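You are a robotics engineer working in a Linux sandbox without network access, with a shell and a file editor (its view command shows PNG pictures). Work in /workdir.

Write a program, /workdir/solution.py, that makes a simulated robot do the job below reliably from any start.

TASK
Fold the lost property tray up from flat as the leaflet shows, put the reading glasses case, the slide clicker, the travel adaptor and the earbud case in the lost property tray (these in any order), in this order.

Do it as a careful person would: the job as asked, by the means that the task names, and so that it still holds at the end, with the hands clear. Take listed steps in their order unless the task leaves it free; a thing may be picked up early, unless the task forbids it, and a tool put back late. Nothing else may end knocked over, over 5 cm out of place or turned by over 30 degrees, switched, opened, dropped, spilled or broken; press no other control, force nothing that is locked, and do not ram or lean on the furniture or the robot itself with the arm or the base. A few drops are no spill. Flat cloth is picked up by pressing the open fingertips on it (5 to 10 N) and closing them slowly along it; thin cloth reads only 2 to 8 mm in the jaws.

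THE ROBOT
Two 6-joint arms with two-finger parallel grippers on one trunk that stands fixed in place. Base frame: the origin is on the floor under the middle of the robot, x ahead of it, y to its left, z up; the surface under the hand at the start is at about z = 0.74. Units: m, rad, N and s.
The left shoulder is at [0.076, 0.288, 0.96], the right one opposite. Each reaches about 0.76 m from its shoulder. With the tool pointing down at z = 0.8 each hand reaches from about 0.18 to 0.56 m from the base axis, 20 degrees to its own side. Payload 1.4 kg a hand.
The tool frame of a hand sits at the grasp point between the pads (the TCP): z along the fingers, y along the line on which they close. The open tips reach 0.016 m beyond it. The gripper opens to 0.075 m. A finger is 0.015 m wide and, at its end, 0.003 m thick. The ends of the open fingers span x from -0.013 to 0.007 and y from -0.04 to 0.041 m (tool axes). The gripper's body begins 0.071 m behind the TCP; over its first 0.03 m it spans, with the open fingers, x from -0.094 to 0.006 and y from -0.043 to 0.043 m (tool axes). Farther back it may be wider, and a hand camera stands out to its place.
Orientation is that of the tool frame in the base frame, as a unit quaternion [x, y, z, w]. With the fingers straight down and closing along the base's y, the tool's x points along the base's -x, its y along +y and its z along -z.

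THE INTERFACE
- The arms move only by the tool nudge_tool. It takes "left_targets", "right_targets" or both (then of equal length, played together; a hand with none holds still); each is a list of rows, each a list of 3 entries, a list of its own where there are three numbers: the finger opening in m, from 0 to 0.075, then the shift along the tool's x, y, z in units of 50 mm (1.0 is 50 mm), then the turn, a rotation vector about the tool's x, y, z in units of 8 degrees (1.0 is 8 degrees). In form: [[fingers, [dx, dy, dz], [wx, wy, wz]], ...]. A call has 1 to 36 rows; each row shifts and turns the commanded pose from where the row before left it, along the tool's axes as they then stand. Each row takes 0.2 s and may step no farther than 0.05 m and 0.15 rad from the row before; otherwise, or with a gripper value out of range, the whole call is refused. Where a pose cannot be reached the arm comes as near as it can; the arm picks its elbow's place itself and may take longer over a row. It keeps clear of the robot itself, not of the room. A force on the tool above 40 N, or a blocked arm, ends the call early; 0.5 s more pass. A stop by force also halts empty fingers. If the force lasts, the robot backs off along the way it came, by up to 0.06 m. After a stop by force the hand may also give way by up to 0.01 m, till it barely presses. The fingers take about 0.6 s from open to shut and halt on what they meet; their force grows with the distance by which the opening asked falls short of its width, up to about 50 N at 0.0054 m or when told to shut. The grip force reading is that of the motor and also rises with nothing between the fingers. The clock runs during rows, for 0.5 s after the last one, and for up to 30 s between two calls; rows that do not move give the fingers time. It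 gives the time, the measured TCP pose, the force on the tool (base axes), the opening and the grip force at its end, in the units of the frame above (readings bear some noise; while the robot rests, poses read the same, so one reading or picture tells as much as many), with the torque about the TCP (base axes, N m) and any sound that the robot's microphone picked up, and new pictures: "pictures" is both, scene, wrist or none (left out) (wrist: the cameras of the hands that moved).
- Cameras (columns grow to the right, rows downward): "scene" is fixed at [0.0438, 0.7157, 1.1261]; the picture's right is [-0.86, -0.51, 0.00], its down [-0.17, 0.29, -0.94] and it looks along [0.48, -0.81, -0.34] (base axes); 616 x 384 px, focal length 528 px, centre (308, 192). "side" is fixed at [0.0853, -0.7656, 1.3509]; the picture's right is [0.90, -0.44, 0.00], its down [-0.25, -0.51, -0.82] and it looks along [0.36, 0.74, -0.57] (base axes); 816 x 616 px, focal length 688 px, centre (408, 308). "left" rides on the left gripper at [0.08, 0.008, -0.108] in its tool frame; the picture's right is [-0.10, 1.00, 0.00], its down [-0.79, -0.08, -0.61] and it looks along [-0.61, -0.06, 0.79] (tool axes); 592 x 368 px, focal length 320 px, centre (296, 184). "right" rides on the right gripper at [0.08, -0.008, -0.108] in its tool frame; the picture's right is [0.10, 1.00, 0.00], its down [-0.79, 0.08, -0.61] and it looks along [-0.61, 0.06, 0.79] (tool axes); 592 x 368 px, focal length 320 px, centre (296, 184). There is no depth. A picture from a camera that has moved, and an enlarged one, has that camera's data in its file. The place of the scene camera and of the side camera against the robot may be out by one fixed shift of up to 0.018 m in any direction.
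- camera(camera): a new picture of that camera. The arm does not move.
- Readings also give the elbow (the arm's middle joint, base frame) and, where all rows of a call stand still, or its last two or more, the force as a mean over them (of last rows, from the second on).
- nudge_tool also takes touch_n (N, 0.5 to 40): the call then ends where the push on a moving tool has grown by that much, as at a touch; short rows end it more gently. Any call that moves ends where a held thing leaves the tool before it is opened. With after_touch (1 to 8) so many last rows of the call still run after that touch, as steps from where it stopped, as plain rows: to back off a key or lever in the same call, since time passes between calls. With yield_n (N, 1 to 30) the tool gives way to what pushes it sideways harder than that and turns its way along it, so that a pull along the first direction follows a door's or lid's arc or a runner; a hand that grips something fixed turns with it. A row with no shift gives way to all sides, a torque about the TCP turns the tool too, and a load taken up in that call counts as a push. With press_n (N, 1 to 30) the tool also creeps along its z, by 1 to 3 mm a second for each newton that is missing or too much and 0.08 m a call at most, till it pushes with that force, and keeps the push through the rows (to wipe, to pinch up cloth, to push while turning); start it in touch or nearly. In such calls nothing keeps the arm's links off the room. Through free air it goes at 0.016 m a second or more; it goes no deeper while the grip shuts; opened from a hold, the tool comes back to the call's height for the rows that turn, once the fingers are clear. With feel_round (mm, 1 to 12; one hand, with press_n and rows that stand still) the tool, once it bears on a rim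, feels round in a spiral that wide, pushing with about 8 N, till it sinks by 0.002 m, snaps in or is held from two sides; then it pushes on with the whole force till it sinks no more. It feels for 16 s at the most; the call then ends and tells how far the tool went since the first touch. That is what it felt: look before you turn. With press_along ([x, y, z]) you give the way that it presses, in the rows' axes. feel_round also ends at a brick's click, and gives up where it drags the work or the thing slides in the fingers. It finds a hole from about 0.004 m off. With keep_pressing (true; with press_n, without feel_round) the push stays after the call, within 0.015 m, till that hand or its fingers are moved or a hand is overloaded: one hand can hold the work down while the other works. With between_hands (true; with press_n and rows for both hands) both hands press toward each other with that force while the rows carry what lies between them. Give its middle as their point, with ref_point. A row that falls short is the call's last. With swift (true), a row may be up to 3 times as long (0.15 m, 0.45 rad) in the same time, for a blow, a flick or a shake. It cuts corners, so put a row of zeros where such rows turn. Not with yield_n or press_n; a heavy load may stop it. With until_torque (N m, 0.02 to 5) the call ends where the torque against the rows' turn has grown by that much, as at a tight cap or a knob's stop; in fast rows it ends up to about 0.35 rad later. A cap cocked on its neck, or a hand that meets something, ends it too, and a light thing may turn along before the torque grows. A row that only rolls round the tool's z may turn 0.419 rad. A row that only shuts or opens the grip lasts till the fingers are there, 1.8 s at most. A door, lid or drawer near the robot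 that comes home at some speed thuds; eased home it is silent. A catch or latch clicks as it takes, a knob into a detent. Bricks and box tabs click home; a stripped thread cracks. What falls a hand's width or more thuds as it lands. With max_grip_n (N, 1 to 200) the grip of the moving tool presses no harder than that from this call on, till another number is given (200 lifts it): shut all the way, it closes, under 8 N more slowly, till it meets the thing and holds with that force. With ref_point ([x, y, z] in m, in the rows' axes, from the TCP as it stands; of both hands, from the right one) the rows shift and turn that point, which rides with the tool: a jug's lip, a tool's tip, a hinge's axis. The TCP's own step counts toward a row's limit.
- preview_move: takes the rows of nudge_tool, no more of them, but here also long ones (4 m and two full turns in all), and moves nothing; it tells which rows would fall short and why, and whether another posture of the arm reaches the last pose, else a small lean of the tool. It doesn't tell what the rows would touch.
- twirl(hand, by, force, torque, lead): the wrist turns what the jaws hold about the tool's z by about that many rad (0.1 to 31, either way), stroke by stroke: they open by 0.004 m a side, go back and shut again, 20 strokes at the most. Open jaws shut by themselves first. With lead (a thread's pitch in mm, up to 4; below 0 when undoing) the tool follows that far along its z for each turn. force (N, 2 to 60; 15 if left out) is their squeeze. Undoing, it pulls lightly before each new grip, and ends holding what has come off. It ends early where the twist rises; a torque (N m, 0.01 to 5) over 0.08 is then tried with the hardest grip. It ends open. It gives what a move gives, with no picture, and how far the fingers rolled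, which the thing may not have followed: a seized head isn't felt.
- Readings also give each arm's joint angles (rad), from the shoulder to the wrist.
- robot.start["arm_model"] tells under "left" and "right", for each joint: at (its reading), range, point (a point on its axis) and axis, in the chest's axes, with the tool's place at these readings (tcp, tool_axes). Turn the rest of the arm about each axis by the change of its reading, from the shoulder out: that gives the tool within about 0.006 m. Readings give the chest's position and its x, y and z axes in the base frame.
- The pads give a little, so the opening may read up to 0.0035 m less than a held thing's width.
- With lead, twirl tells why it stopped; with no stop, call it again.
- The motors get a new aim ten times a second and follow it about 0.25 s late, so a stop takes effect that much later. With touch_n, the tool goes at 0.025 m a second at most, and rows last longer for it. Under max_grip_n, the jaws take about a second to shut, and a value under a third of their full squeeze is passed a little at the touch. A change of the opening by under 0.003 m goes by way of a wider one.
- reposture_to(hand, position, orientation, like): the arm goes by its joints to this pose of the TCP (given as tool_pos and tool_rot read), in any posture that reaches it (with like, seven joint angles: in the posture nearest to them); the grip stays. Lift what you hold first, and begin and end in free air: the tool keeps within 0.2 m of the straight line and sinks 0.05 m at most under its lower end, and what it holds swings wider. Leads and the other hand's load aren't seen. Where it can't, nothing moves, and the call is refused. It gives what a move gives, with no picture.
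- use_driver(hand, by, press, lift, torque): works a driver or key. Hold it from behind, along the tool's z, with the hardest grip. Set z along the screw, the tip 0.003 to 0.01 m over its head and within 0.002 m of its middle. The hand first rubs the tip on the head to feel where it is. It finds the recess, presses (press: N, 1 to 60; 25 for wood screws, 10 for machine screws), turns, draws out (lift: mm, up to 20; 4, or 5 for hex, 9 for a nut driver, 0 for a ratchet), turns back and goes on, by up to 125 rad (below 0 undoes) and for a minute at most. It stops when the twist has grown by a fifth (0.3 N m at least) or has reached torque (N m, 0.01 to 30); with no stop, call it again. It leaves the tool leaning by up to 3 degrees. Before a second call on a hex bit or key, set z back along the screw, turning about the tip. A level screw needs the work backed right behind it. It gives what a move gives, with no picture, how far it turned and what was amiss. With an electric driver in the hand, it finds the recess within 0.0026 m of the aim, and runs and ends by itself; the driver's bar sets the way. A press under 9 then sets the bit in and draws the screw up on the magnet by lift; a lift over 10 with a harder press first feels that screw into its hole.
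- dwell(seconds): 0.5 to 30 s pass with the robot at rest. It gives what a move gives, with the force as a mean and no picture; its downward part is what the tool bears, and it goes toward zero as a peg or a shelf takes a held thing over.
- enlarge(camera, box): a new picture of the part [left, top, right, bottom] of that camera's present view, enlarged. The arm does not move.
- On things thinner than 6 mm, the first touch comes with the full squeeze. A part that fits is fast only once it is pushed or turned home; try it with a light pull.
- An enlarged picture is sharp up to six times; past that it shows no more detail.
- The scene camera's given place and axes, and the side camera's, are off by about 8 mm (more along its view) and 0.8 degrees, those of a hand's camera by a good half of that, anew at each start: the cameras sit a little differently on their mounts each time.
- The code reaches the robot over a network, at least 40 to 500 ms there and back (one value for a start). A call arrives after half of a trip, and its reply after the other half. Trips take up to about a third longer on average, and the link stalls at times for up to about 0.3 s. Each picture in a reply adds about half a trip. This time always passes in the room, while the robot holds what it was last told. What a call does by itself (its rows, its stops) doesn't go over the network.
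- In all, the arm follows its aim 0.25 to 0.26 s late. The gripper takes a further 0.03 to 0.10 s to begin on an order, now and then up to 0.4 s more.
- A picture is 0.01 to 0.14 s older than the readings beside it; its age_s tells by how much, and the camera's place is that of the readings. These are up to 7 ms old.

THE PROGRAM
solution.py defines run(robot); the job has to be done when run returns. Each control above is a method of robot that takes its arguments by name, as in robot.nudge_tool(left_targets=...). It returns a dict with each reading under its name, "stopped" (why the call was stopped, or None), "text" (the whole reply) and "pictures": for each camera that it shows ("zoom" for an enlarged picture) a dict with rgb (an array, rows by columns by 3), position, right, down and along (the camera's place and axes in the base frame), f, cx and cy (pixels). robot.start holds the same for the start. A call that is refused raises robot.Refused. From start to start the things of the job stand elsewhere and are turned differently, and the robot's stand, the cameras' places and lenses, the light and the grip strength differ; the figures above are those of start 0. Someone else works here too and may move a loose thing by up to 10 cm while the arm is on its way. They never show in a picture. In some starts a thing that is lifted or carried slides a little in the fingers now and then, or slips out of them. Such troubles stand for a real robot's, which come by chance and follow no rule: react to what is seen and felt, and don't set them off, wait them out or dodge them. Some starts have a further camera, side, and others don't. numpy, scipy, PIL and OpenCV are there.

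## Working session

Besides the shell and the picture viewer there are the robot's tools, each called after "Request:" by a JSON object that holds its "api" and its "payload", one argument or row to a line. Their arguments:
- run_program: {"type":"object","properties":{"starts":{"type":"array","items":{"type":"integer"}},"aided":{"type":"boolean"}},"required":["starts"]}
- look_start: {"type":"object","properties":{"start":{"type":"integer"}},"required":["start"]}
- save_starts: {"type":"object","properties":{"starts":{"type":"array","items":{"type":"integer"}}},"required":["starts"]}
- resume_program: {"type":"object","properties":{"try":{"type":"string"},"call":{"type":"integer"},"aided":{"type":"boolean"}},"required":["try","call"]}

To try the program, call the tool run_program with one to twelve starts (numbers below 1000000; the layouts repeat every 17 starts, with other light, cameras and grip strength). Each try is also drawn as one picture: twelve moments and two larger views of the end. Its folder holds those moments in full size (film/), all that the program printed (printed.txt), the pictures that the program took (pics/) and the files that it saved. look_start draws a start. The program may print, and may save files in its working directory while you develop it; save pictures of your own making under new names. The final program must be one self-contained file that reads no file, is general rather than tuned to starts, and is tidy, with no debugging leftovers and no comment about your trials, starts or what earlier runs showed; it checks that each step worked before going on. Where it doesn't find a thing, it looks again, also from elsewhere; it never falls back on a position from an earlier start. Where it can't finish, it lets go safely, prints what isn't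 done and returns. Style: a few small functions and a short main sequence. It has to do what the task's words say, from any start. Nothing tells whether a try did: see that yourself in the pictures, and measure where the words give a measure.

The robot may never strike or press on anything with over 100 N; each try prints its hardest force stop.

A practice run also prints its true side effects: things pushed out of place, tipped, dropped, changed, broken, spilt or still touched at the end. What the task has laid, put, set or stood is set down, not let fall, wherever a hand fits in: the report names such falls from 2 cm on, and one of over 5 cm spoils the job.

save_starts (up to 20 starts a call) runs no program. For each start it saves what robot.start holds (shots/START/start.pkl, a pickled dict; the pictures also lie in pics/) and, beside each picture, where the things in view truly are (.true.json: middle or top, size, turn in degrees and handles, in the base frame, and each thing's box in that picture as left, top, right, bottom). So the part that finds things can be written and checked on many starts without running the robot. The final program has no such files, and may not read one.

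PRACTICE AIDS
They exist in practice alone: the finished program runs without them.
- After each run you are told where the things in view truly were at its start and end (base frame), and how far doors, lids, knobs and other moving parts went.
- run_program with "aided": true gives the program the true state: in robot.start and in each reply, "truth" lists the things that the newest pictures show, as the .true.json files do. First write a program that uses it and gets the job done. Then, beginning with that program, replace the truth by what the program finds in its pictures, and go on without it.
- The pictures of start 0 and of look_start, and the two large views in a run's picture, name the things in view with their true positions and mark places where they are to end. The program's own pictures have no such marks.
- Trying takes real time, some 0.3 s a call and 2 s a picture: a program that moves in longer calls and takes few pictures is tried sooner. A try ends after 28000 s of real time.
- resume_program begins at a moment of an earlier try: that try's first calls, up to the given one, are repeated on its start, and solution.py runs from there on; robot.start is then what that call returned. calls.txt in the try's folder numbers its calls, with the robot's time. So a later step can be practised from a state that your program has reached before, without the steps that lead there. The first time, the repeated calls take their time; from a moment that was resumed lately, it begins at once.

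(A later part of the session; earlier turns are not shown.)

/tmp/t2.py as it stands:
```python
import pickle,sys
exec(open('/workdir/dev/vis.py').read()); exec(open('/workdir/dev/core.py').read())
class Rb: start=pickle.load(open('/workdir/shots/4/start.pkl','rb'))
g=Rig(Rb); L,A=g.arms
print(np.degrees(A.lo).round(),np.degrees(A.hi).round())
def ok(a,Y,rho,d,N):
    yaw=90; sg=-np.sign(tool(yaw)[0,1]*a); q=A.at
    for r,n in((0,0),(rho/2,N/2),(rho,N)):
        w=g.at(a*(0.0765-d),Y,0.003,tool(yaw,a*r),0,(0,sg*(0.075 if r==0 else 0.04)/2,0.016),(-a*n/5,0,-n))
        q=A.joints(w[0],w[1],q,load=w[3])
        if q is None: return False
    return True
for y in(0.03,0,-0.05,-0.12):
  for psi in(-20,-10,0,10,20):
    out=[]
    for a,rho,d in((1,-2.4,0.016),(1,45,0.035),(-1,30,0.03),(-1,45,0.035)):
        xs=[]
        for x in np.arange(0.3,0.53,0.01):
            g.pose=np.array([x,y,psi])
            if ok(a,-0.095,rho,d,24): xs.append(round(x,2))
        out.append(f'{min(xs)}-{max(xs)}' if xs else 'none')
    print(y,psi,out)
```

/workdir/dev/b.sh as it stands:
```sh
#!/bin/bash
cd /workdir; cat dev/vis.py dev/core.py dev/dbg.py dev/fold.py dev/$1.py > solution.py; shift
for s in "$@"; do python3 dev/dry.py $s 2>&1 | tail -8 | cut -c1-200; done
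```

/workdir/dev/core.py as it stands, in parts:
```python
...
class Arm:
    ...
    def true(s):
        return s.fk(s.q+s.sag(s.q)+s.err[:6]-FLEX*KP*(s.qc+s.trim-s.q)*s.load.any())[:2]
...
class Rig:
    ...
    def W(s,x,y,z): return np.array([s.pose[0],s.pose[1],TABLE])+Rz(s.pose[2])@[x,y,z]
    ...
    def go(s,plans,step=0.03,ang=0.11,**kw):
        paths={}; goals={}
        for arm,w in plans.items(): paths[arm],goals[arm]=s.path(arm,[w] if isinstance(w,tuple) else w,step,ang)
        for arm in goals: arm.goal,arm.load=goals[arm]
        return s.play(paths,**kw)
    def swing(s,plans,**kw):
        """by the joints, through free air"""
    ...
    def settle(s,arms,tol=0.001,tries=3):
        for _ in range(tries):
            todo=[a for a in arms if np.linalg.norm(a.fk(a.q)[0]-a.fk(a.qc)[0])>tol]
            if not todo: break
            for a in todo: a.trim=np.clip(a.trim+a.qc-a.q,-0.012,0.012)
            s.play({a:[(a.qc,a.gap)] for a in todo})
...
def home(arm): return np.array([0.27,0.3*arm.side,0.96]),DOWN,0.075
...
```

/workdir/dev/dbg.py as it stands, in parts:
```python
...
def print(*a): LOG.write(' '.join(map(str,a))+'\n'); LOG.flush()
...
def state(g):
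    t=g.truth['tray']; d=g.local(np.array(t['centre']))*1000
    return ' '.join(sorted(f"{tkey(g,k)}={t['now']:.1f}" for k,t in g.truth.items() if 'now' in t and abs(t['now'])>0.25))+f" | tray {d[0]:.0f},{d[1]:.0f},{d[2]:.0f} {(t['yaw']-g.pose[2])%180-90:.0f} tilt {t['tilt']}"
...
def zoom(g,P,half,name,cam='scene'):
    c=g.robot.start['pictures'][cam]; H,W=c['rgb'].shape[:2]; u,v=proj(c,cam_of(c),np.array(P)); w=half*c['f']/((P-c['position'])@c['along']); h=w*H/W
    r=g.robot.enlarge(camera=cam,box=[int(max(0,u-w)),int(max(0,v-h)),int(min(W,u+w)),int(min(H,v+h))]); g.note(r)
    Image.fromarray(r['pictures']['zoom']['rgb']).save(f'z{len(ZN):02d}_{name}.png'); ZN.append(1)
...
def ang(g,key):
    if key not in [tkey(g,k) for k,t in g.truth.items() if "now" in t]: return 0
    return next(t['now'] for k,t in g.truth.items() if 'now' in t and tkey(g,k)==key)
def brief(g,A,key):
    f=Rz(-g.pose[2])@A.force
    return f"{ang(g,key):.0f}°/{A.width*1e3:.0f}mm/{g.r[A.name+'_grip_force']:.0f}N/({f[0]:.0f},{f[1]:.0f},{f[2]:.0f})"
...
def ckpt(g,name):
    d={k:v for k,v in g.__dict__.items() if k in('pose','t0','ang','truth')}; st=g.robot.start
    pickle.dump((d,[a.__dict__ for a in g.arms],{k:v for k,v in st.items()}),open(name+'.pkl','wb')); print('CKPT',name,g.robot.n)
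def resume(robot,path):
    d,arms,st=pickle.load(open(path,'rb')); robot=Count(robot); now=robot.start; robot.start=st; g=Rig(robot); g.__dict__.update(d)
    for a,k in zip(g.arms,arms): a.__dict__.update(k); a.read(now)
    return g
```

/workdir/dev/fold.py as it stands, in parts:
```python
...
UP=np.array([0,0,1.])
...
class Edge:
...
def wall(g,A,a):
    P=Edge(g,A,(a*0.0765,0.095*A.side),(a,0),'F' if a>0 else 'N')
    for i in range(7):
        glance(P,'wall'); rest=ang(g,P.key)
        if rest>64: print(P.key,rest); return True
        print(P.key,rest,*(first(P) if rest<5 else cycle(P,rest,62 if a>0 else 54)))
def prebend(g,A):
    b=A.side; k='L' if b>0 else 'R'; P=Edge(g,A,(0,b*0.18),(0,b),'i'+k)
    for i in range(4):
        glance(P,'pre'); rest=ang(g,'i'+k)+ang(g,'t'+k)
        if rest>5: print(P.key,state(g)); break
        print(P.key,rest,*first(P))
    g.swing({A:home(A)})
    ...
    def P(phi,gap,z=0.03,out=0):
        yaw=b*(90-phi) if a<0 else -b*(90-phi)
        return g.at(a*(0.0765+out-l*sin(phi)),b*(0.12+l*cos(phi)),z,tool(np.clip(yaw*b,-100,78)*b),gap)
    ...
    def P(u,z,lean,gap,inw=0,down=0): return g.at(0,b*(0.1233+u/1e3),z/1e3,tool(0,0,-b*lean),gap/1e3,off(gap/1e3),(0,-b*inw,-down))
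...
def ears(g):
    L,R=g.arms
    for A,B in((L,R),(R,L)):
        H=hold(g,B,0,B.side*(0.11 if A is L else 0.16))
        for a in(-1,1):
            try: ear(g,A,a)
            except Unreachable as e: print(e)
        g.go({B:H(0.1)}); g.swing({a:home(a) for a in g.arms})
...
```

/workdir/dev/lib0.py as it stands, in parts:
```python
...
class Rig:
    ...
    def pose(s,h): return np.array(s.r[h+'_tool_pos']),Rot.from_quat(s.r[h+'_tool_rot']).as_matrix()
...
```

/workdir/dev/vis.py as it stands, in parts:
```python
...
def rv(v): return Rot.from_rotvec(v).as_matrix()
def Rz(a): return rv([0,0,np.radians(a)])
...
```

```bash
cd /workdir; cat dev/core.py; cat dev/dbg.py
```

```text
DOWN=np.diag([-1.,1,-1]); JOINTS=[0,1,3,4,5,6]
SAG=np.radians([0,0.1,0.05,0.75,1.0,0]); LAG=np.radians([0.14,0.28,0.15,0.25,0.18,0.24])
def turn(axis,a):
    x,y,z=axis; K=np.array([[0,-z,y],[z,0,-x],[-y,x,0]]); return np.eye(3)+np.sin(a)*K+(1-np.cos(a))*K@K
def rotvec(R): return Rot.from_matrix(R).as_rotvec()
def tool(yaw=0,tx=0,ty=0):
    """fingers down, camera looking along yaw, then leant so that the fingers point tx, ty degrees along x, y"""
    return rv(np.radians([ty,-tx,0]))@Rz(yaw)@DOWN
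KP=np.array([76,76,76,10.5,10.5,11.]); FLEX=np.radians([0.1,0.1,0.05,0.75,1.0,0.5]); NOLOAD=np.zeros(6)
class Unreachable(Exception): pass
class Arm:
    def __init__(s,name,start):
        m=start['arm_model'][name]; s.name=name; s.side=1 if name=='left' else -1
        chest=np.array(start['chest position'])
        s.at=np.array(m['at'])[JOINTS]; s.lo,s.hi=np.array(m['range'])[JOINTS].T
        s.pts=np.array(m['point'])[JOINTS]+chest; ax=np.array(m['axis'])[JOINTS]; s.ax=ax/np.linalg.norm(ax,axis=1)[:,None]
        s.tcp=np.array(m['tcp'])+chest; s.axes=Rot.from_matrix(np.array(m['tool_axes']).T).as_matrix()
        s.err=np.zeros(12); s.read(start); s.gap=min(0.075,s.width); s.sync()
    def fk(s,q):
        R,t,P,A=np.eye(3),np.zeros(3),[],[]
        for p,a,d in zip(s.pts,s.ax,q-s.at):
            P.append(R@p+t); A.append(R@a); r=turn(a,d); t=t+R@(p-r@p); R=R@r
        return R@s.tcp+t,R@s.axes,np.array(P),np.array(A)
    def ik(s,p,R,q):
        for _ in range(30):
            a,B,P,A=s.fk(q); e=np.r_[p-a,0.2*rotvec(R@B.T)]
            if e@e<1e-10: return q
            Jm=np.vstack([np.cross(A,a-P).T,0.2*A.T]); d=np.linalg.solve(Jm.T@Jm+1e-5*np.eye(6),Jm.T@e)
            q=q+d*min(1,0.4/np.abs(d).max())
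        return None
    def sag(s,q):
        p,R,P,A=s.fk(q); tau=np.zeros(6)
        for c,m,j in(((P[1]+P[2])/2,1.4,2),((P[2]+P[3])/2,1.0,3),(P[4],0.8,4),(p+R@[-0.044,0,-0.11],0.9,6)):
            tau[:j]+=(A[:j]*np.cross(c-P[:j],[0,0,-9.8*m])).sum(1)
        return SAG*tau
    def read(s,r):
        n=s.name; s.seen=np.array(r[n+'_tool_pos']),Rot.from_quat(r[n+'_tool_rot']).as_matrix()
        q=np.array(r[n+'_joint angles'])[JOINTS]; k=s.ik(*s.seen,q); s.q=q if k is None else k
        s.width=r[n+'_finger_gap']; s.force=np.array(r[n+'_wrist_force'])
    def true(s):
        return s.fk(s.q+s.sag(s.q)+s.err[:6]-FLEX*KP*(s.qc+s.trim-s.q)*s.load.any())[:2]
    def sync(s): s.cmd=s.seen; s.qc=s.q; s.trim=np.zeros(6); s.load=NOLOAD; s.goal=s.true()
    def torques(s,q,load):
        p,R,P,A=s.fk(q); return np.cross(A,p-P)@load[:3]+A@load[3:]
    def joints(s,p,R,q=None,margin=0.02,load=NOLOAD):
        q=s.ik(p,R,s.qc if q is None else q)
        if q is None: return None
        q=q-s.err[:6]-s.sag(q)+(1/KP+FLEX)*s.torques(q,load)
        return q if (q>s.lo+margin).all() and (q<s.hi-margin).all() else None
def between(a,b,f): return a[0]+f*(b[0]-a[0]),rv(f*rotvec(b[1]@a[1].T))@a[1]
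STIFF=[]
class Rig:
    def __init__(s,robot):
        s.robot=robot; s.r=robot.start; s.left,s.right=s.arms=[Arm(n,robot.start) for n in('left','right')]
        s.pose=None; s.ang={}; s.truth={}; s.note(s.r)
    def note(s,r):
        for t in r.get('truth',[]): s.truth[t['name'].replace('lost property tray','').strip() or 'tray']=t
    def W(s,x,y,z): return np.array([s.pose[0],s.pose[1],TABLE])+Rz(s.pose[2])@[x,y,z]
    def local(s,p): return Rz(-s.pose[2])@(p-[s.pose[0],s.pose[1],TABLE])
    def at(s,x,y,z,R,gap=None,off=(0,0,0.016),push=(0,0,0),twist=(0,0,0)):
        T=Rz(s.pose[2]); R=T@R; F=T@push; return s.W(x,y,z)-R@off,R,gap,np.r_[F,T@twist+np.cross(R@off,F)]
    def path(s,arm,ways,step,ang):
        a,g,q,la,out=arm.goal,arm.gap,arm.qc,arm.load,[]
        for w in ways:
            b=(a[0] if w[0] is None else np.array(w[0],float),a[1] if w[1] is None else w[1]); gg=g if w[2] is None else w[2]
            lb=w[3] if len(w)>3 else NOLOAD
            n=max(1,int(np.ceil(max(np.linalg.norm(lb-la)/5,np.linalg.norm(lb[3:]-la[3:])/0.4,np.linalg.norm(b[0]-a[0])/step,np.linalg.norm(rotvec(b[1]@a[1].T))/ang))))
            for i in range(1,n+1):
                q=arm.joints(*between(a,b,i/n),q,load=la+(lb-la)*i/n)
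                if q is None: raise Unreachable(f'{arm.name} hand cannot reach {between(a,b,i/n)[0].round(3)}')
                out.append((q,gg))
            a,g,la=b,gg,lb
        return out,(a,la)
    def play(s,paths,hold=0,**kw):
        n=max(map(len,paths.values()))+hold; rows={}
        for arm,path in paths.items():
            rows[arm]=[]
            for q,g in path+path[-1:]*(n-len(path)):
                p,R=arm.cmd; arm.cmd=arm.fk(q+arm.trim)[:2]; arm.qc=q; arm.gap=g
                rows[arm].append([float(np.clip(g,0,0.075)),(R.T@(arm.cmd[0]-p)/0.05).round(6).tolist(),(rotvec(R.T@arm.cmd[1])/np.radians(8)).round(6).tolist()])
        pics=kw.pop('pictures','none')
        for i in range(0,n,36):
            s.r=s.robot.nudge_tool(**{a.name+'_targets':r[i:i+36] for a,r in rows.items()},pictures=pics if i+36>=n else 'none',**kw); s.note(s.r)
            for a in s.arms: a.read(s.r); STIFF.append(np.r_[a.qc+a.trim-a.q,a.torques(a.q,np.r_[a.force,s.r[a.name+'_wrist_torque']])])
            short=[k for k in s.r if 'out of reach' in k or 'short' in k]
            for k in s.r:
                if 'sound' in k or 'heard' in k: print('SOUND',k,s.r[k])
            if s.r['stopped'] or short:
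                print('STOP',s.r['stopped'],[(k,s.r[k]) for k in short])
                for a in paths: a.sync()
                return False
        return True
    def go(s,plans,step=0.03,ang=0.11,**kw):
        paths={}; goals={}
        for arm,w in plans.items(): paths[arm],goals[arm]=s.path(arm,[w] if isinstance(w,tuple) else w,step,ang)
        for arm in goals: arm.goal,arm.load=goals[arm]
        return s.play(paths,**kw)
    def swing(s,plans,**kw):
        """by the joints, through free air"""
        paths={}
        for arm,(p,R,g,*_) in plans.items():
            q=arm.joints(p,R)
            if q is None: raise Unreachable(f'{arm.name} hand cannot reach {np.round(p,3)}')
            arm.trim=np.zeros(6); arm.load=NOLOAD; g=arm.gap if g is None else g
            for n in range(1,99):
                Q=[arm.qc+(q-arm.qc)*i/n for i in range(n+1)]; F=[arm.fk(k) for k in Q]
                if all(np.linalg.norm(a[0]-b[0])<0.038 and np.linalg.norm(rotvec(a[1].T@b[1]))<0.125 for a,b in zip(F,F[1:])): break
            paths[arm]=[(k,g) for k in Q[1:]]; arm.goal=np.array(p,float),R
        return s.play(paths,**kw)
    def settle(s,arms,tol=0.001,tries=3):
        for _ in range(tries):
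            todo=[a for a in arms if np.linalg.norm(a.fk(a.q)[0]-a.fk(a.qc)[0])>tol]
            if not todo: break
            for a in todo: a.trim=np.clip(a.trim+a.qc-a.q,-0.012,0.012)
            s.play({a:[(a.qc,a.gap)] for a in todo})
    def shot(s,arm):
        r=s.r if arm.name in s.r.get('pictures',{}) else s.robot.camera(camera=arm.name); s.note(r)
        pic=r['pictures'][arm.name]; pic.update(arm=arm,q=arm.q,gap=arm.width,sag=arm.sag(arm.q),tool=arm.fk(arm.q)[:2]); return pic
def hand_cam(pic,err,slack=np.zeros(6)):
    """the true tool pose and camera pose of a hand's picture"""
    p0,R0=pic['tool']; c,C=cam_of(pic); p,R=pic['arm'].fk(pic['q']+pic['sag']+err[:6]+slack)[:2]
    return (p,R),(p+R@(R0.T@(c-p0)+err[6:9]),R@rv(err[9:])@R0.T@C)
def find_tip(rgb,uv,w=45):
    x0,y0=int(uv[0]-w),int(uv[1]-w); v=rgb[y0:y0+2*w+15,x0:x0+2*w].max(2).astype(np.float32)
    v=cv2.resize(v,None,fx=3,fy=3,interpolation=cv2.INTER_LINEAR)
    n,lab=cv2.connectedComponents((v<62).astype(np.uint8)); low=lab[-1][lab[-1]>0]
    if not len(low): return None
    ys,xs=np.nonzero(lab==np.bincount(low).argmax()); top=ys.min()
    if top<9 or top>len(v)-30 or np.ptp(xs[ys<top+24])>45: return None
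    cx=int(xs[ys<top+9].mean()); col=v[top-9:top+15,cx]; mid=(col[0]+col[-1])/2
    y=top-9+np.interp(-mid,-np.minimum.accumulate(col),np.arange(24))
    return np.array([x0+(xs[(ys>y+3)&(ys<y+9)].mean()-1)/3,y0+(y-1)/3])
def tip_marks(pics):
    out=[]
    for sg in(1,-1):
        P=np.array([0.0055,sg*(pics[0]['gap']/2+0.0015),0.0155]); p,R=pics[0]['tool']
        T=find_tip(np.percentile([k['rgb'] for k in pics],65,axis=0),proj(pics[0],cam_of(pics[0]),p+R@P))
        if T is not None and np.isfinite(T).all(): out.append((P,T))
    return out
def coarse_blank(pics):
    cell=0.005; X,Y=np.meshgrid(np.arange(0,0.95,cell),np.arange(-0.65,0.65,cell),indexing='ij')
    P=np.stack([X,Y,0*X+TABLE],-1); vote=np.zeros(X.shape,np.float32)
    for pic in pics:
        card,table,_=classify(pic['rgb']); cam=cam_of(pic); uv=proj(pic,cam,P).astype(np.float32)
        vote+=cv2.remap(card.astype(np.float32)-table,uv[...,0],uv[...,1],cv2.INTER_LINEAR)*((P-cam[0])@cam[1][:,2]>0.05)
    best=(-1e9,)
    for psi in range(-90,90,2):
        m=np.zeros((121,121),np.uint8)
        for k in NAMES: cv2.fillPoly(m,[((PANELS[k][3]@Rz(psi).T)[:,1::-1]/cell+60).round().astype(np.int32)],1)
        t=2*m.astype(np.float32)-cv2.dilate(m,np.ones((13,13),np.uint8))
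        _,v,_,(j,i)=cv2.minMaxLoc(cv2.filter2D(vote,-1,t,borderType=cv2.BORDER_CONSTANT)); best=max(best,(v,X[i,j],Y[i,j],psi))
    return np.array(best[1:],float)
ERR_SD=np.r_[.008,.015,.015,.05,.035,.035,[.005]*3,[.009]*3]; SLACK_SD=np.radians([.15,.1,.1,.3,.3,.25])
def calibrate(g,pics):
    marks={a:tip_marks([p for p in pics if p['arm'] is a]) for a in g.arms}
    def part(x,p): i=3+12*g.arms.index(p['arm']); return x[i:i+12]
    def model(x):
        return (*frames(x[:3],{}),[hand_cam(p,part(x,p),x[27+6*i:33+6*i] if len(x)>27 else 0)[1] for i,p in enumerate(pics)])
    def extra(x):
        out=[]
        for a in g.arms:
            p=next(k for k in pics if k['arm'] is a); (t,R),cam=hand_cam(p,part(x,p))
            out+=[(proj(p,cam,t+R@P)-uv)/0.7 for P,uv in marks[a]]
        return np.concatenate(out+[[]])
    sd=np.r_[.02,.02,4,ERR_SD,ERR_SD]; x0=np.r_[g.pose,np.zeros(24)]
    x,info=fit(pics,model,x0,sd,(45,45,30,20,12),extra=extra)
    pad=np.zeros(6*len(pics))
    x,info=fit(pics,model,np.r_[x,pad],np.r_[sd,np.tile(SLACK_SD,len(pics))],(8,4),np.r_[x0,pad],extra)
    g.pose=x[:3]
    for i,a in enumerate(g.arms): a.err=x[3+12*i:15+12*i]; a.goal=a.true()
    print('CAL',g.pose,info['inl'],info['tot'],round(info['rms'],2),[len(m) for m in marks.values()],[(np.degrees(a.err[:6]).round(1),(a.err[6:9]*1e3).round(1)) for a in g.arms])
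    return model(x)
def view(arm,target,dist,yaw,lean):
    """tool pose whose camera, lean degrees off straight down, has target in the clear part of its picture"""
    R=Rz(yaw)@rv([0,np.radians(20-lean),0])@DOWN
    return np.array(target)-R@(np.array([0.08,0,-0.108])+dist*np.array([-np.sin(0.35),0,np.cos(0.35)])),R,0.075
def home(arm): return np.array([0.27,0.3*arm.side,0.96]),DOWN,0.075
def reachable_view(arm,target,dist,yaw,leans):
    for d in(dist,dist-0.03,dist-0.06):
        for lean in leans:
            v=view(arm,target,d,yaw,lean)
            if v[0][2]>TABLE+0.1 and v[0][0]>0.17 and arm.joints(*v[:2],arm.at,0.08) is not None: return v
def survey(g):
    g.pose=coarse_blank(list(g.robot.start['pictures'].values())); print('coarse',g.pose)
    g.swing({a:home(a) for a in g.arms}); pics=[]
    for a in g.arms:
        for x,y,dist,yaw in((0,0.13,0.34,-5),(0,0.05,0.33,-45),(0,0.1,0.3,-85),(-0.03,0.17,0.26,-45),(0.04,0.17,0.26,10)):
            v=reachable_view(a,g.W(x,y*a.side,0),dist,yaw*a.side,(10,20,30,40,50))
            if v: g.swing({a:v},hold=2,pictures='wrist'); pics.append(g.shot(a))
        g.swing({a:home(a)})
    g.calpics=pics
    return calibrate(g,pics)
import pickle
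from PIL import Image
np.set_printoptions(precision=4,suppress=True,linewidth=200)
LOG=open('log.txt','w')
def print(*a): LOG.write(' '.join(map(str,a))+'\n'); LOG.flush()
def tkey(g,k):
    flip=(g.truth['tray']['yaw']-g.pose[2])%360>180; w=k.split()
    a={'back':'N','front':'F'} if not flip else {'back':'F','front':'N'}; b={'right':'L','left':'R'} if not flip else {'right':'R','left':'L'}
    if w[-1]=='ear': return 'e'+a[w[1]]+b[w[0]]
    if len(w)==2: return a[w[0]]
    return {'outer':'o','wall':'t','inner':'i'}[w[1]]+b[w[0]]
def state(g):
    t=g.truth['tray']; d=g.local(np.array(t['centre']))*1000
    return ' '.join(sorted(f"{tkey(g,k)}={t['now']:.1f}" for k,t in g.truth.items() if 'now' in t and abs(t['now'])>0.25))+f" | tray {d[0]:.0f},{d[1]:.0f},{d[2]:.0f} {(t['yaw']-g.pose[2])%180-90:.0f} tilt {t['tilt']}"
def show(g,a,tag='',off=(0,0,0.016)):
    p,R=a.true(); f=lambda p,R:(g.local(p+R@np.array(off))*1000).round(0).astype(int)
    print(tag,a.name[0],'tip',f(p,R),'aim',f(*a.goal),'gap',round(a.width*1000),'|',state(g))
def zoom(g,P,half,name,cam='scene'):
    c=g.robot.start['pictures'][cam]; H,W=c['rgb'].shape[:2]; u,v=proj(c,cam_of(c),np.array(P)); w=half*c['f']/((P-c['position'])@c['along']); h=w*H/W
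    r=g.robot.enlarge(camera=cam,box=[int(max(0,u-w)),int(max(0,v-h)),int(min(W,u+w)),int(min(H,v+h))]); g.note(r)
    Image.fromarray(r['pictures']['zoom']['rgb']).save(f'z{len(ZN):02d}_{name}.png'); ZN.append(1)
def snap(g,a,name):
    pic=g.shot(a); Image.fromarray(pic['rgb']).save(f'z{len(ZN):02d}_{name}.png'); ZN.append(1); return pic
ZN=[]
def keep(pic): return {k:(v.name if k=='arm' else v) for k,v in pic.items() if k!='cls'}
def refit(g):
    "aided: follow the blank's true movement"
    t=g.truth['tray']; now=np.r_[t['centre'][:2],t['yaw']%180-90]
    if hasattr(g,'t0'): g.pose=g.pose+now-g.t0
    g.t0=now
def sh(g,A,t):
    p,R=A.true(); print(t,[(g.local(p+R@[0,k*A.width/2,0.016])*1000).round().astype(int).tolist() for k in(1,-1)],round(A.width*1e3,1),g.r[A.name+'_grip_force'],(Rz(-g.pose[2])@A.force).round().astype(int),state(g))
def ang(g,key):
    if key not in [tkey(g,k) for k,t in g.truth.items() if "now" in t]: return 0
    return next(t['now'] for k,t in g.truth.items() if 'now' in t and tkey(g,k)==key)
def brief(g,A,key):
    f=Rz(-g.pose[2])@A.force
    return f"{ang(g,key):.0f}°/{A.width*1e3:.0f}mm/{g.r[A.name+'_grip_force']:.0f}N/({f[0]:.0f},{f[1]:.0f},{f[2]:.0f})"
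SHOTS=[]
def peek(g,A,tag):
    "aided stand-in for the camera: keeps the picture and the truth"
    pic=g.shot(A); refit(g); k=keep(pic); k.update(tag=tag,err=A.err,pose=g.pose.copy(),ang={tkey(g,n):t['now'] for n,t in g.truth.items() if 'now' in t}); SHOTS.append(k)
    pickle.dump(SHOTS,open('shots.pkl','wb'))
def tipzoom(g,A,name):
    r=g.robot.enlarge(camera=A.name,box=[166,60,426,222]); g.note(r)
    Image.fromarray(r['pictures']['zoom']['rgb']).save(f'z{len(ZN):02d}_{name}.png'); ZN.append(1)
class Count:
    def __init__(s,robot): s.robot=robot; s.n=0; s.start=robot.start; s.Refused=robot.Refused
    def __getattr__(s,k):
        def f(**kw): s.n+=1; return getattr(s.robot,k)(**kw)
        return f
def ckpt(g,name):
    d={k:v for k,v in g.__dict__.items() if k in('pose','t0','ang','truth')}; st=g.robot.start
    pickle.dump((d,[a.__dict__ for a in g.arms],{k:v for k,v in st.items()}),open(name+'.pkl','wb')); print('CKPT',name,g.robot.n)
def resume(robot,path):
    d,arms,st=pickle.load(open(path,'rb')); robot=Count(robot); now=robot.start; robot.start=st; g=Rig(robot); g.__dict__.update(d)
    for a,k in zip(g.arms,arms): a.__dict__.update(k); a.read(now)
    return g
```

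```bash
cd /workdir; cat dev/fold.py; cat dev/e22.py; cat dev/e20.py
```

```text
sin=lambda a:np.sin(np.radians(a)); cos=lambda a:np.cos(np.radians(a))
UP=np.array([0,0,1.])
def rise(g,A,dz,**kw): g.go({A:(A.goal[0]+[0,0,dz],A.goal[1],None)},**kw)
def tip(g,A,off):
    p,R=A.true(); return g.local(p+R@np.array(off))
class Edge:
    def __init__(s,g,A,hinge,out,key):
        s.g,s.A,s.hinge,s.out,s.key=g,A,np.array([*hinge,0]),np.array([*out,0.]),key
        s.yaw=-90*A.side if out[0] else 0; s.inner=-np.sign(tool(s.yaw)[:,1]@s.out)
    def __call__(s,d,z,roll,gap,w=None,down=0,M=0,inw=0):
        return s.g.at(*(s.hinge-d*s.out+z*UP),tool(s.yaw,*roll*s.out[:2]),gap,(0,s.inner*(gap if w is None else w)/2,0.016),-inw*s.out-down*UP,M*np.cross(s.out,UP))
    def depth(s): return (s.hinge-tip(s.g,s.A,(0,s.inner*s.A.width/2,0.016)))@s.out
    def brief(s): return brief(s.g,s.A,s.key)
def first(P,D=0.014,N=24):
    g,A=P.g,P.A
    g.go({A:[P(D,0.05,-2.4,0.075),P(D,0.011,-2.4,0.075)]},hold=1,max_grip_n=200); g.settle([A])
    g.go({A:P(D,0.003,-2.4,0.075,down=20,M=-0.8)}); L=[f'd{P.depth()*1e3:.0f}']
    g.go({A:P(D-0.0047,0.003,-2.4,0.0655,down=21,M=-0.7)},hold=1); d=P.depth()-0.0655; L.append(P.brief())
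    rows=[(0.0655,-2.4,-0.35),(0.0622,-1.5,0),(0.0622,4,0.12),(0.059,10,0.2),(0.059,16,0.25),(0.0558,22,0.3),(0.0558,28,0.3),(0.0526,33,.3),(0.0526,38,.3)]
    W=[P(d+w,0.003,r,w,None,N,M,2) for w,r,M in rows]
    g.go({A:W[:5]},ang=0.13); L.append(P.brief())
    held=g.r[A.name+'_grip_force']>2
    if held: g.go({A:W[5:]},ang=0.13); L.append(P.brief())
    g.go({A:[P(d+0.053,0.003,14,0.053,None,N-10),P(d+0.058,0.003,2,0.07,down=5),P(d+0.058,0.06,0,0.075)]},ang=0.13)
    return L
def cycle(P,rest,top,S=15,N=24,inw=3):
    g,A=P.g,P.A; d=min(0.067-0.053*cos(rest),0.03)
    def width(rho):
        h=0.053*sin(rest)+d*sin(max(rho,0)); return d*cos(rho)+(np.sqrt(0.053**2-h*h) if h<0.043 and rest<40 else 0.003)
    g.go({A:[P(d,0.06,-1,0.075),P(d,0.011,-1,0.075)]},hold=1,max_grip_n=S); g.settle([A]); L=[]
    g.go({A:P(d,0.003,-1,0.075,down=N-4)}); g.go({A:P(d,0.003,-1,0.0,width(0),N,0,2)},hold=5)
    L.append(P.brief())
    for rs in((3,8,15),(22,30),(37,42)):
        g.go({A:[P(d,0.003,r,0,width(r),N,min(0.3,0.1+0.012*r),inw) for r in rs]},ang=0.06); L.append(P.brief())
        if A.width<0.02: break
    w=A.width
    if 0.001<w<0.02:
        while top>30 and A.joints(*P(0,0.003,top,0)[:2],load=P(0,0.003,top,0,0,14,0.7)[3]) is None: top-=2
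        g.go({A:P(0.003,0.003,rs[-1],0,0.002,16,0.6)},hold=2,max_grip_n=200); L.append(P.brief())
        g.go({A:P(0.003,0.004,top,0,0.002,14,0.7)},hold=1); L.append(f'top {top} '+P.brief())
        g.go({A:[P(0.002,0.003,10,0,0.002,8,0.2),P(0.002,0.003,-8,0,0.002,4)]}); g.go({A:P(0.02,0.01,-5,0.05)},hold=2); rise(g,A,0.06)
    else: g.go({A:[P(d,0.003,max(rs[-1]-15,0),0.075,w,N-8),P(d,0.003,10,0.075,down=10),P(d,0.003,0,0.075,down=4),P(d,0.06,0,0.075)]},ang=0.13)
    return L
def glance(P,tag):
    g,A=P.g,P.A
    for w in(P(0.13,0.12,15,0.075),P(0.04,0.11,10,0.075)): g.swing({A:w},hold=2,pictures='both'); peek(g,A,tag)
def wall(g,A,a):
    P=Edge(g,A,(a*0.0765,0.095*A.side),(a,0),'F' if a>0 else 'N')
    for i in range(7):
        glance(P,'wall'); rest=ang(g,P.key)
        if rest>64: print(P.key,rest); return True
        print(P.key,rest,*(first(P) if rest<5 else cycle(P,rest,62 if a>0 else 54)))
def prebend(g,A):
    b=A.side; k='L' if b>0 else 'R'; P=Edge(g,A,(0,b*0.18),(0,b),'i'+k)
    for i in range(4):
        glance(P,'pre'); rest=ang(g,'i'+k)+ang(g,'t'+k)
        if rest>5: print(P.key,state(g)); break
        print(P.key,rest,*first(P))
    g.swing({A:home(A)})
def hold(g,B,x,y,n=18,f=(0,0)):
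    H=lambda z,n=0,f=(0,0):g.at(x,y,z,tool(0,5,-12*B.side),0.004,push=(*f,-n))
    g.swing({B:H(0.1)}); g.go({B:[H(0.012),H(0.003,n,f)]},step=0.02); return H
def ear(g,A,a,top=150):
    b=A.side; key='e'+('F' if a>0 else 'N')+('L' if b>0 else 'R'); w=max(ang(g,key[1]),50); l=0.055
    def P(phi,gap,z=0.03,out=0):
        yaw=b*(90-phi) if a<0 else -b*(90-phi)
        return g.at(a*(0.0765+out-l*sin(phi)),b*(0.12+l*cos(phi)),z,tool(np.clip(yaw*b,-100,78)*b),gap)
    out=0.038*cos(w)/sin(w)
    g.swing({A:P(0,0.05,0.12,out)},hold=1,pictures='both'); peek(g,A,'ear')
    g.go({A:P(0,0.05,0.03,out)},hold=1); g.go({A:P(8,0,0.03,out/2)},hold=4); L=[brief(g,A,key)]
    for ps in((25,45,65,85),(105,120,135,top)): g.go({A:[P(p,0) for p in ps]},ang=0.13); L.append(brief(g,A,key))
    g.go({A:[P(p,0) for p in(130,110,88)]},ang=0.13); g.go({A:P(88,0.03,0.03,out/2)},hold=1); g.go({A:P(88,0.03,0.11)},pictures='both'); peek(g,A,'ear2')
    print(key,' '.join(L),'->',ang(g,key))
def follow(g,A,ways,tol=0.0025,tries=3,cap=6,log=None):
    """through the waypoints, pushing more or less till the hand is at each"""
    bias=np.zeros(6)
    for p,R,gap,load in ways:
        for k in range(tries):
            g.go({A:(p,R,gap,load+bias)},step=0.015); miss=p-A.true()[0]
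            t,_,P,X=A.fk(A.q); J=np.cross(X,t-P).T
            bias[:3]=np.clip(bias[:3]+0.7*np.linalg.solve(J/KP@J.T,miss),-cap,cap)
            if np.linalg.norm(miss)<tol: break
        if log: log(k,bias)
def end(g,A):
    b=A.side; ks=[k+('L' if b>0 else 'R') for k in'oti']
    off=lambda gap:(0,-b*(gap/2+0.0015),0.016)
    def P(u,z,lean,gap,inw=0,down=0): return g.at(0,b*(0.1233+u/1e3),z/1e3,tool(0,0,-b*lean),gap/1e3,off(gap/1e3),(0,-b*inw,-down))
    def S(k='',bias=np.zeros(6)):
        q=tip(g,A,off(A.width))*1e3; f=Rz(-g.pose[2])@bias[:3]
        print(f' {k} ({b*q[1]-123.3:.0f},{q[2]:.0f}) g{A.width*1e3:.0f} b({-b*f[1]:.1f},{-f[2]:.1f})',[round(ang(g,k)) for k in ks],[round(ang(g,k)) for k in('F','N','eF'+ks[0][1],'eN'+ks[0][1])])
    g.swing({A:P(70,120,0,75)},hold=1,pictures='both'); peek(g,A,'end')
    g.go({A:[P(124,60,15,4),P(124,12,15,4)]})
    follow(g,A,[P(*w) for w in((120,4,15,4),(102,4,15,4,1),(92,24,15,4,1.5,-1),(70,55,20,4,2.3,-1),(38,76,30,20,3.3,0),(8,81,40,48,3.6,2),(-18,76,42,48,3.5,4),(-34,72,42,48,5,5),
        (-36,57,25,41,4.7,6),(-33,38,8,36,6,6),(-26,24,0,28,2,4.5))],log=S)
    zoom(g,g.W(0,0.12*b,0.04),0.15,'rolled','side' if b<0 else 'scene')
    g.go({A:P(-11,20,0,0,0,3)[:2]+(0,P(-11,20,0,0,0,3)[3])},hold=5,max_grip_n=20); S('pinch')
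    g.go({A:P(-5,16,0,0,0,14)},hold=2); S('press')
    g.go({A:P(-25,22,0,40)},hold=2,max_grip_n=200); S('open'); g.go({A:P(-25,120,0,40)},hold=1,pictures='both'); peek(g,A,'locked'); print(state(g))
    zoom(g,g.W(0,0.12*b,0.04),0.15,'done','side' if b<0 else 'scene')
def ears(g):
    L,R=g.arms
    for A,B in((L,R),(R,L)):
        H=hold(g,B,0,B.side*(0.11 if A is L else 0.16))
        for a in(-1,1):
            try: ear(g,A,a)
            except Unreachable as e: print(e)
        g.go({B:H(0.1)}); g.swing({a:home(a) for a in g.arms})
def ends(g):
    L,R=g.arms
    for A,B in((L,R),(R,L)):
        H=hold(g,B,0,0.06*B.side,18,(0,2*A.side))
        try: end(g,A)
        except Unreachable as e: print(e)
        g.go({B:H(0.1)}); g.swing({a:home(a) for a in g.arms})
def anchor(P):
    p,R=P.A.true(); P.base=p+R@[0,P.inner*P.A.width/2,0.016],R; P.w=P.A.width
def lean(P,roll,gap,down,at=0,inw=0,w=None,tilt=0,shift=0):
    """from the anchored pose: rolled about the inner tip, pressing at a point that far outside it"""
    out=Rz(P.g.pose[2])@P.out; axis=np.cross(out,UP); I,R0=P.base; R=rv(axis*np.radians(roll))@R0@rv([0,-np.radians(tilt),0])
    x=0.006*(tilt!=0); off=np.array([x,P.inner*(P.w if w is None else w)/2,0.016]); F=-inw*out-down*UP
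    return I+R0[:,0]*x+shift*out-R@off,R,gap,np.r_[F,np.cross(R@off+at*out,F)]
def first(P,S,tilt,top,D=0.014,N=26):
    g,A=P.g,P.A
    g.go({A:[P(D,0.05,-2.4,0.075),P(D,0.011,-2.4,0.075)]},hold=1,max_grip_n=S); g.settle([A])
    g.go({A:P(D,0.003,-2.4,0.075,down=14,M=-0.5)}); anchor(P)
    g.go({A:lean(P,0,0.075,N-2,0.035)}); anchor(P)
    g.go({A:lean(P,0,0.075,N,0.024)}); g.go({A:lean(P,0,0.046,N,0.022,w=0.068,shift=0.003)},hold=5); anchor(P); L=[P.brief()]
    if A.width>0.052:
        t=0
        for rs in((0,3,6),(6,),(10,),(14,18,22),(26,30,34,38)):
            if rs==(6,):
                t=tilt
                if not t: continue
            if rs[-1]>top: break
            ok=g.go({A:[lean(P,r,0.046,N,-0.003-0.0003*r,2,tilt=t) for r in rs]},ang=0.08); L.append(f"{ang(g,P.key):.0f}/{g.r[A.name+'_grip_force']:.0f}")
            if not ok or A.width<0.05: break
        anchor(P); r=rs[-1] if rs[-1]<=top else top
        g.go({A:lean(P,-r*0.6,0.046,N-8,tilt=-t)},ang=0.13); anchor(P)
    g.go({A:lean(P,0,0.075,6,w=0.07,shift=-0.004)},hold=1); g.go({A:P(D,0.06,0,0.075)})
    return L
def run(robot):
    g=resume(robot,'/workdir/runs/028_start4/cal.pkl'); L,R=g.arms
    for A,hinge,out,key in((L,(0,0.18),(0,1),'iL'),(R,(0,-0.18),(0,-1),'iR'),(L,(0.0765,0.095),(1,0),'F'),(L,(-0.0765,0.095),(-1,0),'N')):
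        P=Edge(g,A,hinge,out,key); w=len(key)==1; tl=25*(key in('iL','N'))
        for S,tilt,top in ((9,0,10),(12,0,10),(12,25,10),(12,tl,38),(12,25-tl,38),(10,25,38),(14,0,38)) if w else ((6,0,22),(9,25,22),(7,tl,38),(7,25-tl,38),(9,0,38)):
            glance(P,'wall'); rest=ang(g,key)
            if rest>5: print(key,rest); break
            print(key,rest,S,tilt,*first(P,S,tilt,top))
        g.swing({A:home(A)})
def run(robot):
    g=Rig(Count(robot)); survey(g); L,R=g.arms; refit(g); A=L if g.pose[1]+0.003*g.pose[2]>0 else R; ckpt(g,'cal')
    for H in g.arms: prebend(g,H)
    for a in(1,-1):
        if not wall(g,A,a): return
    g.swing({A:home(A)}); ckpt(g,'walls'); ears(g); print(state(g)); ckpt(g,'ears'); zoom(g,g.W(0,0,0.04),0.25,'ears','side')
    ends(g)
```

```bash
cd /workdir; cat dev/trk.py; cat dev/tt.py; cat dev/t3.py; cat dev/dry.py; ls runs; cat runs/030*/log.txt | cut -c1-200
```

```text
def bent(ang,joints,values):
    """the fold angles with each group of creases set to its value"""
    return {**ang,**{k:v for group,v in zip(joints,values) for k in group}}
def agreement(pics,cams,Rs,ts):
    """card pixels that the model explains, and pixels that speak against it"""
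    yes=no=0
    for pic,cam in zip(pics,cams):
        card,table,_=pic['cls']; m=cover(pic,cam,Rs,ts); near=cv2.dilate(m,np.ones((31,31),np.uint8))>0; m=m>0
        yes+=(card&m).sum(); no+=(table&m).sum()+(card&near&~m).sum()
    return yes,no
def refine(pics,pose,ang,joints=(),guesses=((),),spread=12):
    """fits the tray's pose and the named creases to hand pictures; the last picture fixes the frame"""
    n=len(joints); k=len(pics)-1
    base=[hand_cam(p,p['err'])[1] for p in pics]
    def model(x):
        cams=[(c+x[3+n+3*i:6+n+3*i],C) if i<k else (c,C) for i,(c,C) in enumerate(base)]
        return (*frames(x[:3],bent(ang,joints,x[3:3+n])),cams)
    best=None
    for guess in guesses:
        x,info=fit(pics,model,np.r_[pose,guess,np.zeros(3*k)],np.r_[.008,.008,3,[spread]*n,[.0015]*3*k],(30,18,9,4))
        Rs,ts,cams=model(x); yes,no=agreement(pics,cams,Rs,ts); miss=no/(yes+1)
        if best is None or miss<best[0]: best=miss,x[:3],bent(ang,joints,x[3:3+n]),info,(Rs,ts,cams)
    return best
import sys,os,pickle,glob,time; os.makedirs('/tmp/dry',exist_ok=True)
G={}; src=''.join(open(f'/workdir/dev/{f}.py').read() for f in('vis','core','trk')); exec(src,G); globals().update(G)
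KEY={'F':('wall',1),'N':('wall',-1)}
for s,b in(('L',1),('R',-1)):
    KEY.update({'o'+s:('outer',b),'t'+s:('top',b),'i'+s:('inner',b),'eF'+s:('ear',1,b),'eN'+s:('ear',-1,b)})
def load(run):
    d=glob.glob(f'/workdir/runs/{run}*')[0]; n=int(d.split('start')[1]); st=pickle.load(open(f'/workdir/shots/{n%17}/start.pkl','rb'))
    if os.path.exists(d+'/cal.pkl'): st=pickle.load(open(d+'/cal.pkl','rb'))[2]
    arms={k:Arm(k,st) for k in('left','right')}; S=pickle.load(open(d+'/shots.pkl','rb'))
    for s in S: s['arm']=arms[s['arm']]; s['A']={KEY[k]:v for k,v in s['ang'].items()}
    return S
def sheet(items,cols=2,w=592):
    ims=[cv2.resize(i,(w,w*368//592)) for i in items]
    while len(ims)%cols: ims.append(0*ims[0])
    cv2.imwrite('/workdir/dev/m1.png',np.vstack([np.hstack(ims[i:i+cols]) for i in range(0,len(ims),cols)]))
exec(open('/workdir/dev/t2.py').read().split('for psi in')[0])
np.set_printoptions(precision=2,suppress=True); L,R=g.arms; print(L.lo,L.hi)
g.pose=np.array([0.42,0,0.]); P=Edge(g,L,(0.0765,0.095),(1,0),'')
for w in(P(0.014,0.07,-2.4,0.075),P(0.014,0.03,-2.4,0.075),P(0.014,0.003,-2.4,0.075,down=24,M=-0.7)): print(L.joints(w[0],w[1],L.at,-9,w[3]))
P=Edge(g,L,(-0.0765,0.095),(-1,0),'')
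for r in(30,38,42,46): w=P(0.003,0.003,r,0,0.002,14,0.7); print(r,L.joints(w[0],w[1],L.at,-9,w[3]))
import json
def items(n):
    T={}
    for f in glob.glob(f'/workdir/shots/{n}/pics/*.true.json'):
        for t in json.load(open(f))['things']: T[t['name']]=t
    return T
def outline(t):
    a,b=np.array(t['size'][:2])/2; s=np.linspace(-1,1,9); Q=np.r_[np.c_[a*s,0*s+b],np.c_[a*s,0*s-b],np.c_[0*s+a,b*s],np.c_[0*s-a,b*s]]
    return Q@Rz(t['yaw'])[:2,:2].T+t['centre'][:2]
poly=np.array([(129,120),(124,167),(111,191),(73,191),(70,236)])/1e3; poly=np.r_[poly,poly[::-1]*[-1,1]]; poly=np.r_[poly,poly[::-1]*[1,-1]]
def clear(pose,Q):
    B=(poly@Rz(pose[2])[:2,:2].T+pose[:2]).astype(np.float32); return min(-cv2.pointPolygonTest(B,(float(q[0]),float(q[1])),True) for q in Q)
if __name__=='__main__':
  for n in range(17):
    T=items(n); t=T['lost property tray']; p=np.r_[t['centre'][:2],t['yaw']%180-90]; s=1 if p[1]+0.003*p[2]>0 else -1
    q=np.array([np.clip(p[0],0.38,0.415),s*np.clip(s*p[1],0.03,0.07),s*np.clip(s*p[2],0,8)])
    out=[]
    for k,v in T.items():
        if 'tray' in k: continue
        Q=outline(v); c0=clear(p,Q); c=min(clear(p+(q-p)*f,Q) for f in np.linspace(0,1,9))
        if c<0.03: out.append(f'{k.split()[0]} {c0*1e3:.0f}->{c*1e3:.0f}')
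    print(n,p,q,len([k for k in T if 'tray' not in k]),out)
"""kinematic dry run of solution.py: python3 dev/dry.py START"""
import sys,json,glob,pickle,os; sys.path.insert(0,'/workdir/dev')
from kin import *
class Fake:
    class Refused(Exception): pass
    def __init__(s,n):
        s.start=pickle.load(open(f'/workdir/shots/{n}/start.pkl','rb')); T={}
        for f in glob.glob(f'/workdir/shots/{n}/pics/*.true.json'):
            for t in json.load(open(f))['things']: T[t['name']]=t
        s.start['truth']=list(T.values()); s.r=dict(s.start); s.n=0
        s.P={h:(np.array(s.r[h+'_tool_pos']),Rot.from_quat(s.r[h+'_tool_rot']).as_matrix()) for h in('left','right')}
        s.q={h:np.array(s.r[h+'_joint angles'])[J] for h in s.P}
    def nudge_tool(s,**kw):
        s.n+=1; bad=[]; n=max(len(kw.get(h+'_targets',[])) for h in s.P); dmin=9
        for i in range(n):
            for h in s.P:
                if h+'_targets' not in kw: continue
                g,d,w=kw[h+'_targets'][i]; p,R=s.P[h]
                p=p+R@np.array(d)*0.05; R=R@rv(np.array(w)*np.radians(8)); s.P[h]=p,R
                if np.any(d) or np.any(w):
                    s.q[h],e,m=ik(h,p,R,s.q[h])
                    if e>1e-3 or m<0.03: bad.append((h,i,round(e,3),round(m,2),s.q[h].round(2).tolist()))
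                s.r[h+'_tool_pos']=list(p); s.r[h+'_tool_rot']=list(Rot.from_matrix(R).as_quat()); s.r[h+'_finger_gap']=g
                s.r[h+'_joint angles']=list(np.insert(s.q[h],2,0))
            A=[]
            for h in s.P:
                p,R,P,_=fk(h,s.q[h],True)
                loc=np.array([[0,0,0],[-0.02,0,-0.07],[-0.07,0,-0.07],[-0.044,0,-0.11],[-0.044,0,-0.16],[0.08,0,-0.108]])
                A.append((np.vstack([p+loc@R.T,P[3],P[4]]),np.array([0.01,0.045,0.045,0.035,0.04,0.02,0.05,0.05])))
            D=np.linalg.norm(A[0][0][:,None]-A[1][0][None],axis=2)-A[0][1][:,None]-A[1][1][None]; dmin=min(dmin,D.min())
        if bad: print('call',s.n,'REACH',bad[0],len(bad))
        if dmin<0.05: print('call',s.n,'CLOSE',round(dmin,3))
        s.r['text']=''; return dict(s.r,pictures={k:dict(v) for k,v in s.start['pictures'].items()})
    def __getattr__(s,k):
        def f(**kw):
            s.n+=1; r=dict(s.r); r['pictures']=dict(s.start['pictures'],zoom=s.start['pictures']['scene']); r['text']=''; return r
        return f
src=open('/workdir/solution.py').read(); os.makedirs('/tmp/dry',exist_ok=True); os.chdir('/tmp/dry')
G={}; exec(src,G); G['calibrate']=lambda g,p:None; G['run'](Fake(int(sys.argv[1]))); print('dry done')
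002_start4
003_start4
004_start4
005_start4
006_start4
007_start16
008_start16
009_start11
009_start16
009_start7
010_start16
011_start16
012_start16
013_start16
014_start16
015_start16
016_start4
017_start4
018_start4
019_start4
020_start16
021_start4
022_start8
023_start4
024_start4
025_start4
026_start4
027_start4
028_start4
029_start4
030_start4
iL 0.0 6 0 0°/73mm/8N/(-1,-0,27) 0/0
STOP None [('left hand out of reach, approached as far as the arm can', "row 6 (row 6: the arm would meet the robot's body; short by 0.004 m and 0.017 rad)")]
STOP stopped in row 4 (left hand): the force on the tool passed its limit at 45 N (the readings are from after the stop); the commanded pose is now the measured one []
iL 0.0 9 25 0°/74mm/7N/(-1,-0,27) 0/0 -1/1
STOP None [('left hand out of reach, approached as far as the arm can', "row 6 (row 6: the arm would meet the robot's body; short by 0.01 m and 0.017 rad)")]
STOP stopped in row 4 (left hand): the force on the tool passed its limit at 43 N (the readings are from after the stop); the commanded pose is now the measured one []
iL 0.2 7 25 0°/67mm/7N/(1,-2,28) 0/4 -1/0
iL 0.1 7 0 0°/59mm/10N/(-1,0,29) 3/9 5/9 12/5 25/7
iL 8.5
iR 0.0 6 0 0°/73mm/6N/(0,-1,28) 0/0 0/0
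STOP stopped in row 3 (right hand): the force on the tool passed its limit at 40 N (the readings are from after the stop); the commanded pose is now the measured one []
iR 0.0 9 25 0°/73mm/7N/(2,0,27) 0/0 -0/0
iR -0.4 7 0 -0°/73mm/6N/(1,-0,29) -0/0 -0/1
iR 0.1 7 25 0°/73mm/6N/(1,-1,28) 0/0 -0/0
iR -0.5 9 0 -0°/71mm/7N/(1,1,27) 2/11 4/10 -1/0 -1/0
STOP stopped in row 1 (left hand): the arm was blocked (hand on something outside); the commanded pose is now the measured one []
F 0.0 9 0 0°/56mm/8N/(-4,1,31) 4/11 8/10
F 1.2 12 0 1°/62mm/7N/(4,-4,31) 7/11 11/10
F 0.7 12 25 1°/58mm/7N/(-5,4,29) 6/11 6/11 9/11
F 1.3 12 0 1°/60mm/7N/(4,-2,30) 7/10 11/9 24/11 41/7
F 17.9
```

View /workdir/start0/pics/000_side.png

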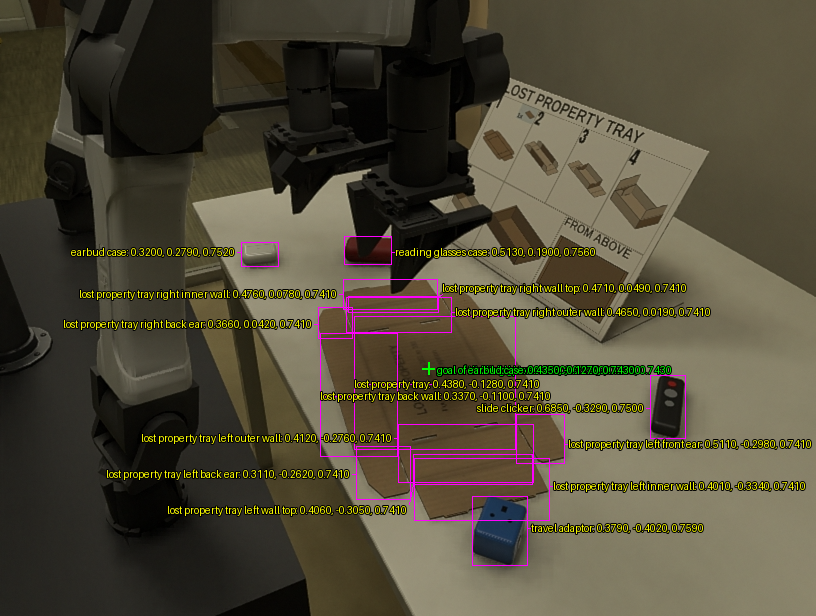

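```bash
cd /workdir; cat > dev/e23.py <<'EOF'
def anchor(P):
    p,R=P.A.true(); P.base=p+R@[0,P.inner*P.A.width/2,0.016],R; P.w=P.A.width
def lean(P,roll,gap,down,at=0,inw=0,w=None,shift=0):
    """from the anchored pose: rolled about the inner tip, pressing at a point that far outside it"""
    out=Rz(P.g.pose[2])@P.out; axis=np.cross(out,UP); I,R0=P.base; R=rv(axis*np.radians(roll))@R0
    off=np.array([0,P.inner*(P.w if w is None else w)/2,0.016]); F=-inw*out-down*UP
    return I+shift*out-R@off,R,gap,np.r_[F,np.cross(R@off+at*out,F)]
def first(P,D=0.014,N=26,S=12,top=38):
    g,A=P.g,P.A
    g.go({A:[P(D,0.05,-2.4,0.075),P(D,0.011,-2.4,0.075)]},hold=1,max_grip_n=15); g.settle([A])
    g.go({A:P(D,0.003,-2.4,0.075,down=14,M=-0.5)}); anchor(P)
    g.go({A:lean(P,0,0.075,16,0.035)}); anchor(P)
    g.go({A:lean(P,0,0.046,16,0.028,w=0.066,shift=0.003)},hold=5); anchor(P); L=[P.brief()]
    if A.width>0.052:
        g.go({A:lean(P,0,0.046,N,0.015)},hold=1,max_grip_n=S); anchor(P); L.append(P.brief())
        for rs in((0,3,6),(10,),(14,18,22),(26,30,34,38)):
            ok=g.go({A:[lean(P,r,0.046,N,-0.003-0.0003*r,2) for r in rs]},ang=0.08); L.append(f"{ang(g,P.key):.0f}/{A.width*1e3:.0f}/{g.r[A.name+'_grip_force']:.0f}")
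            if not ok or A.width<0.05: break
        anchor(P); g.go({A:lean(P,-rs[-1]*0.3,0.075,N-10,w=0.07)},ang=0.13,hold=1); anchor(P)
    g.go({A:lean(P,0,0.075,4)}); g.go({A:P(D,0.06,0,0.075)})
    return L
def run(robot):
    g=resume(robot,'/workdir/runs/028_start4/cal.pkl'); L,R=g.arms; A=L
    for H in g.arms: prebend(g,H)
    for a in(1,-1):
        if not wall(g,A,a): return
    g.swing({A:home(A)}); ckpt(g,'walls'); ears(g); print(state(g)); ckpt(g,'ears'); zoom(g,g.W(0,0,0.04),0.25,'ears','side')
EOF
dev/b.sh e23
```

```text
(no output)
```

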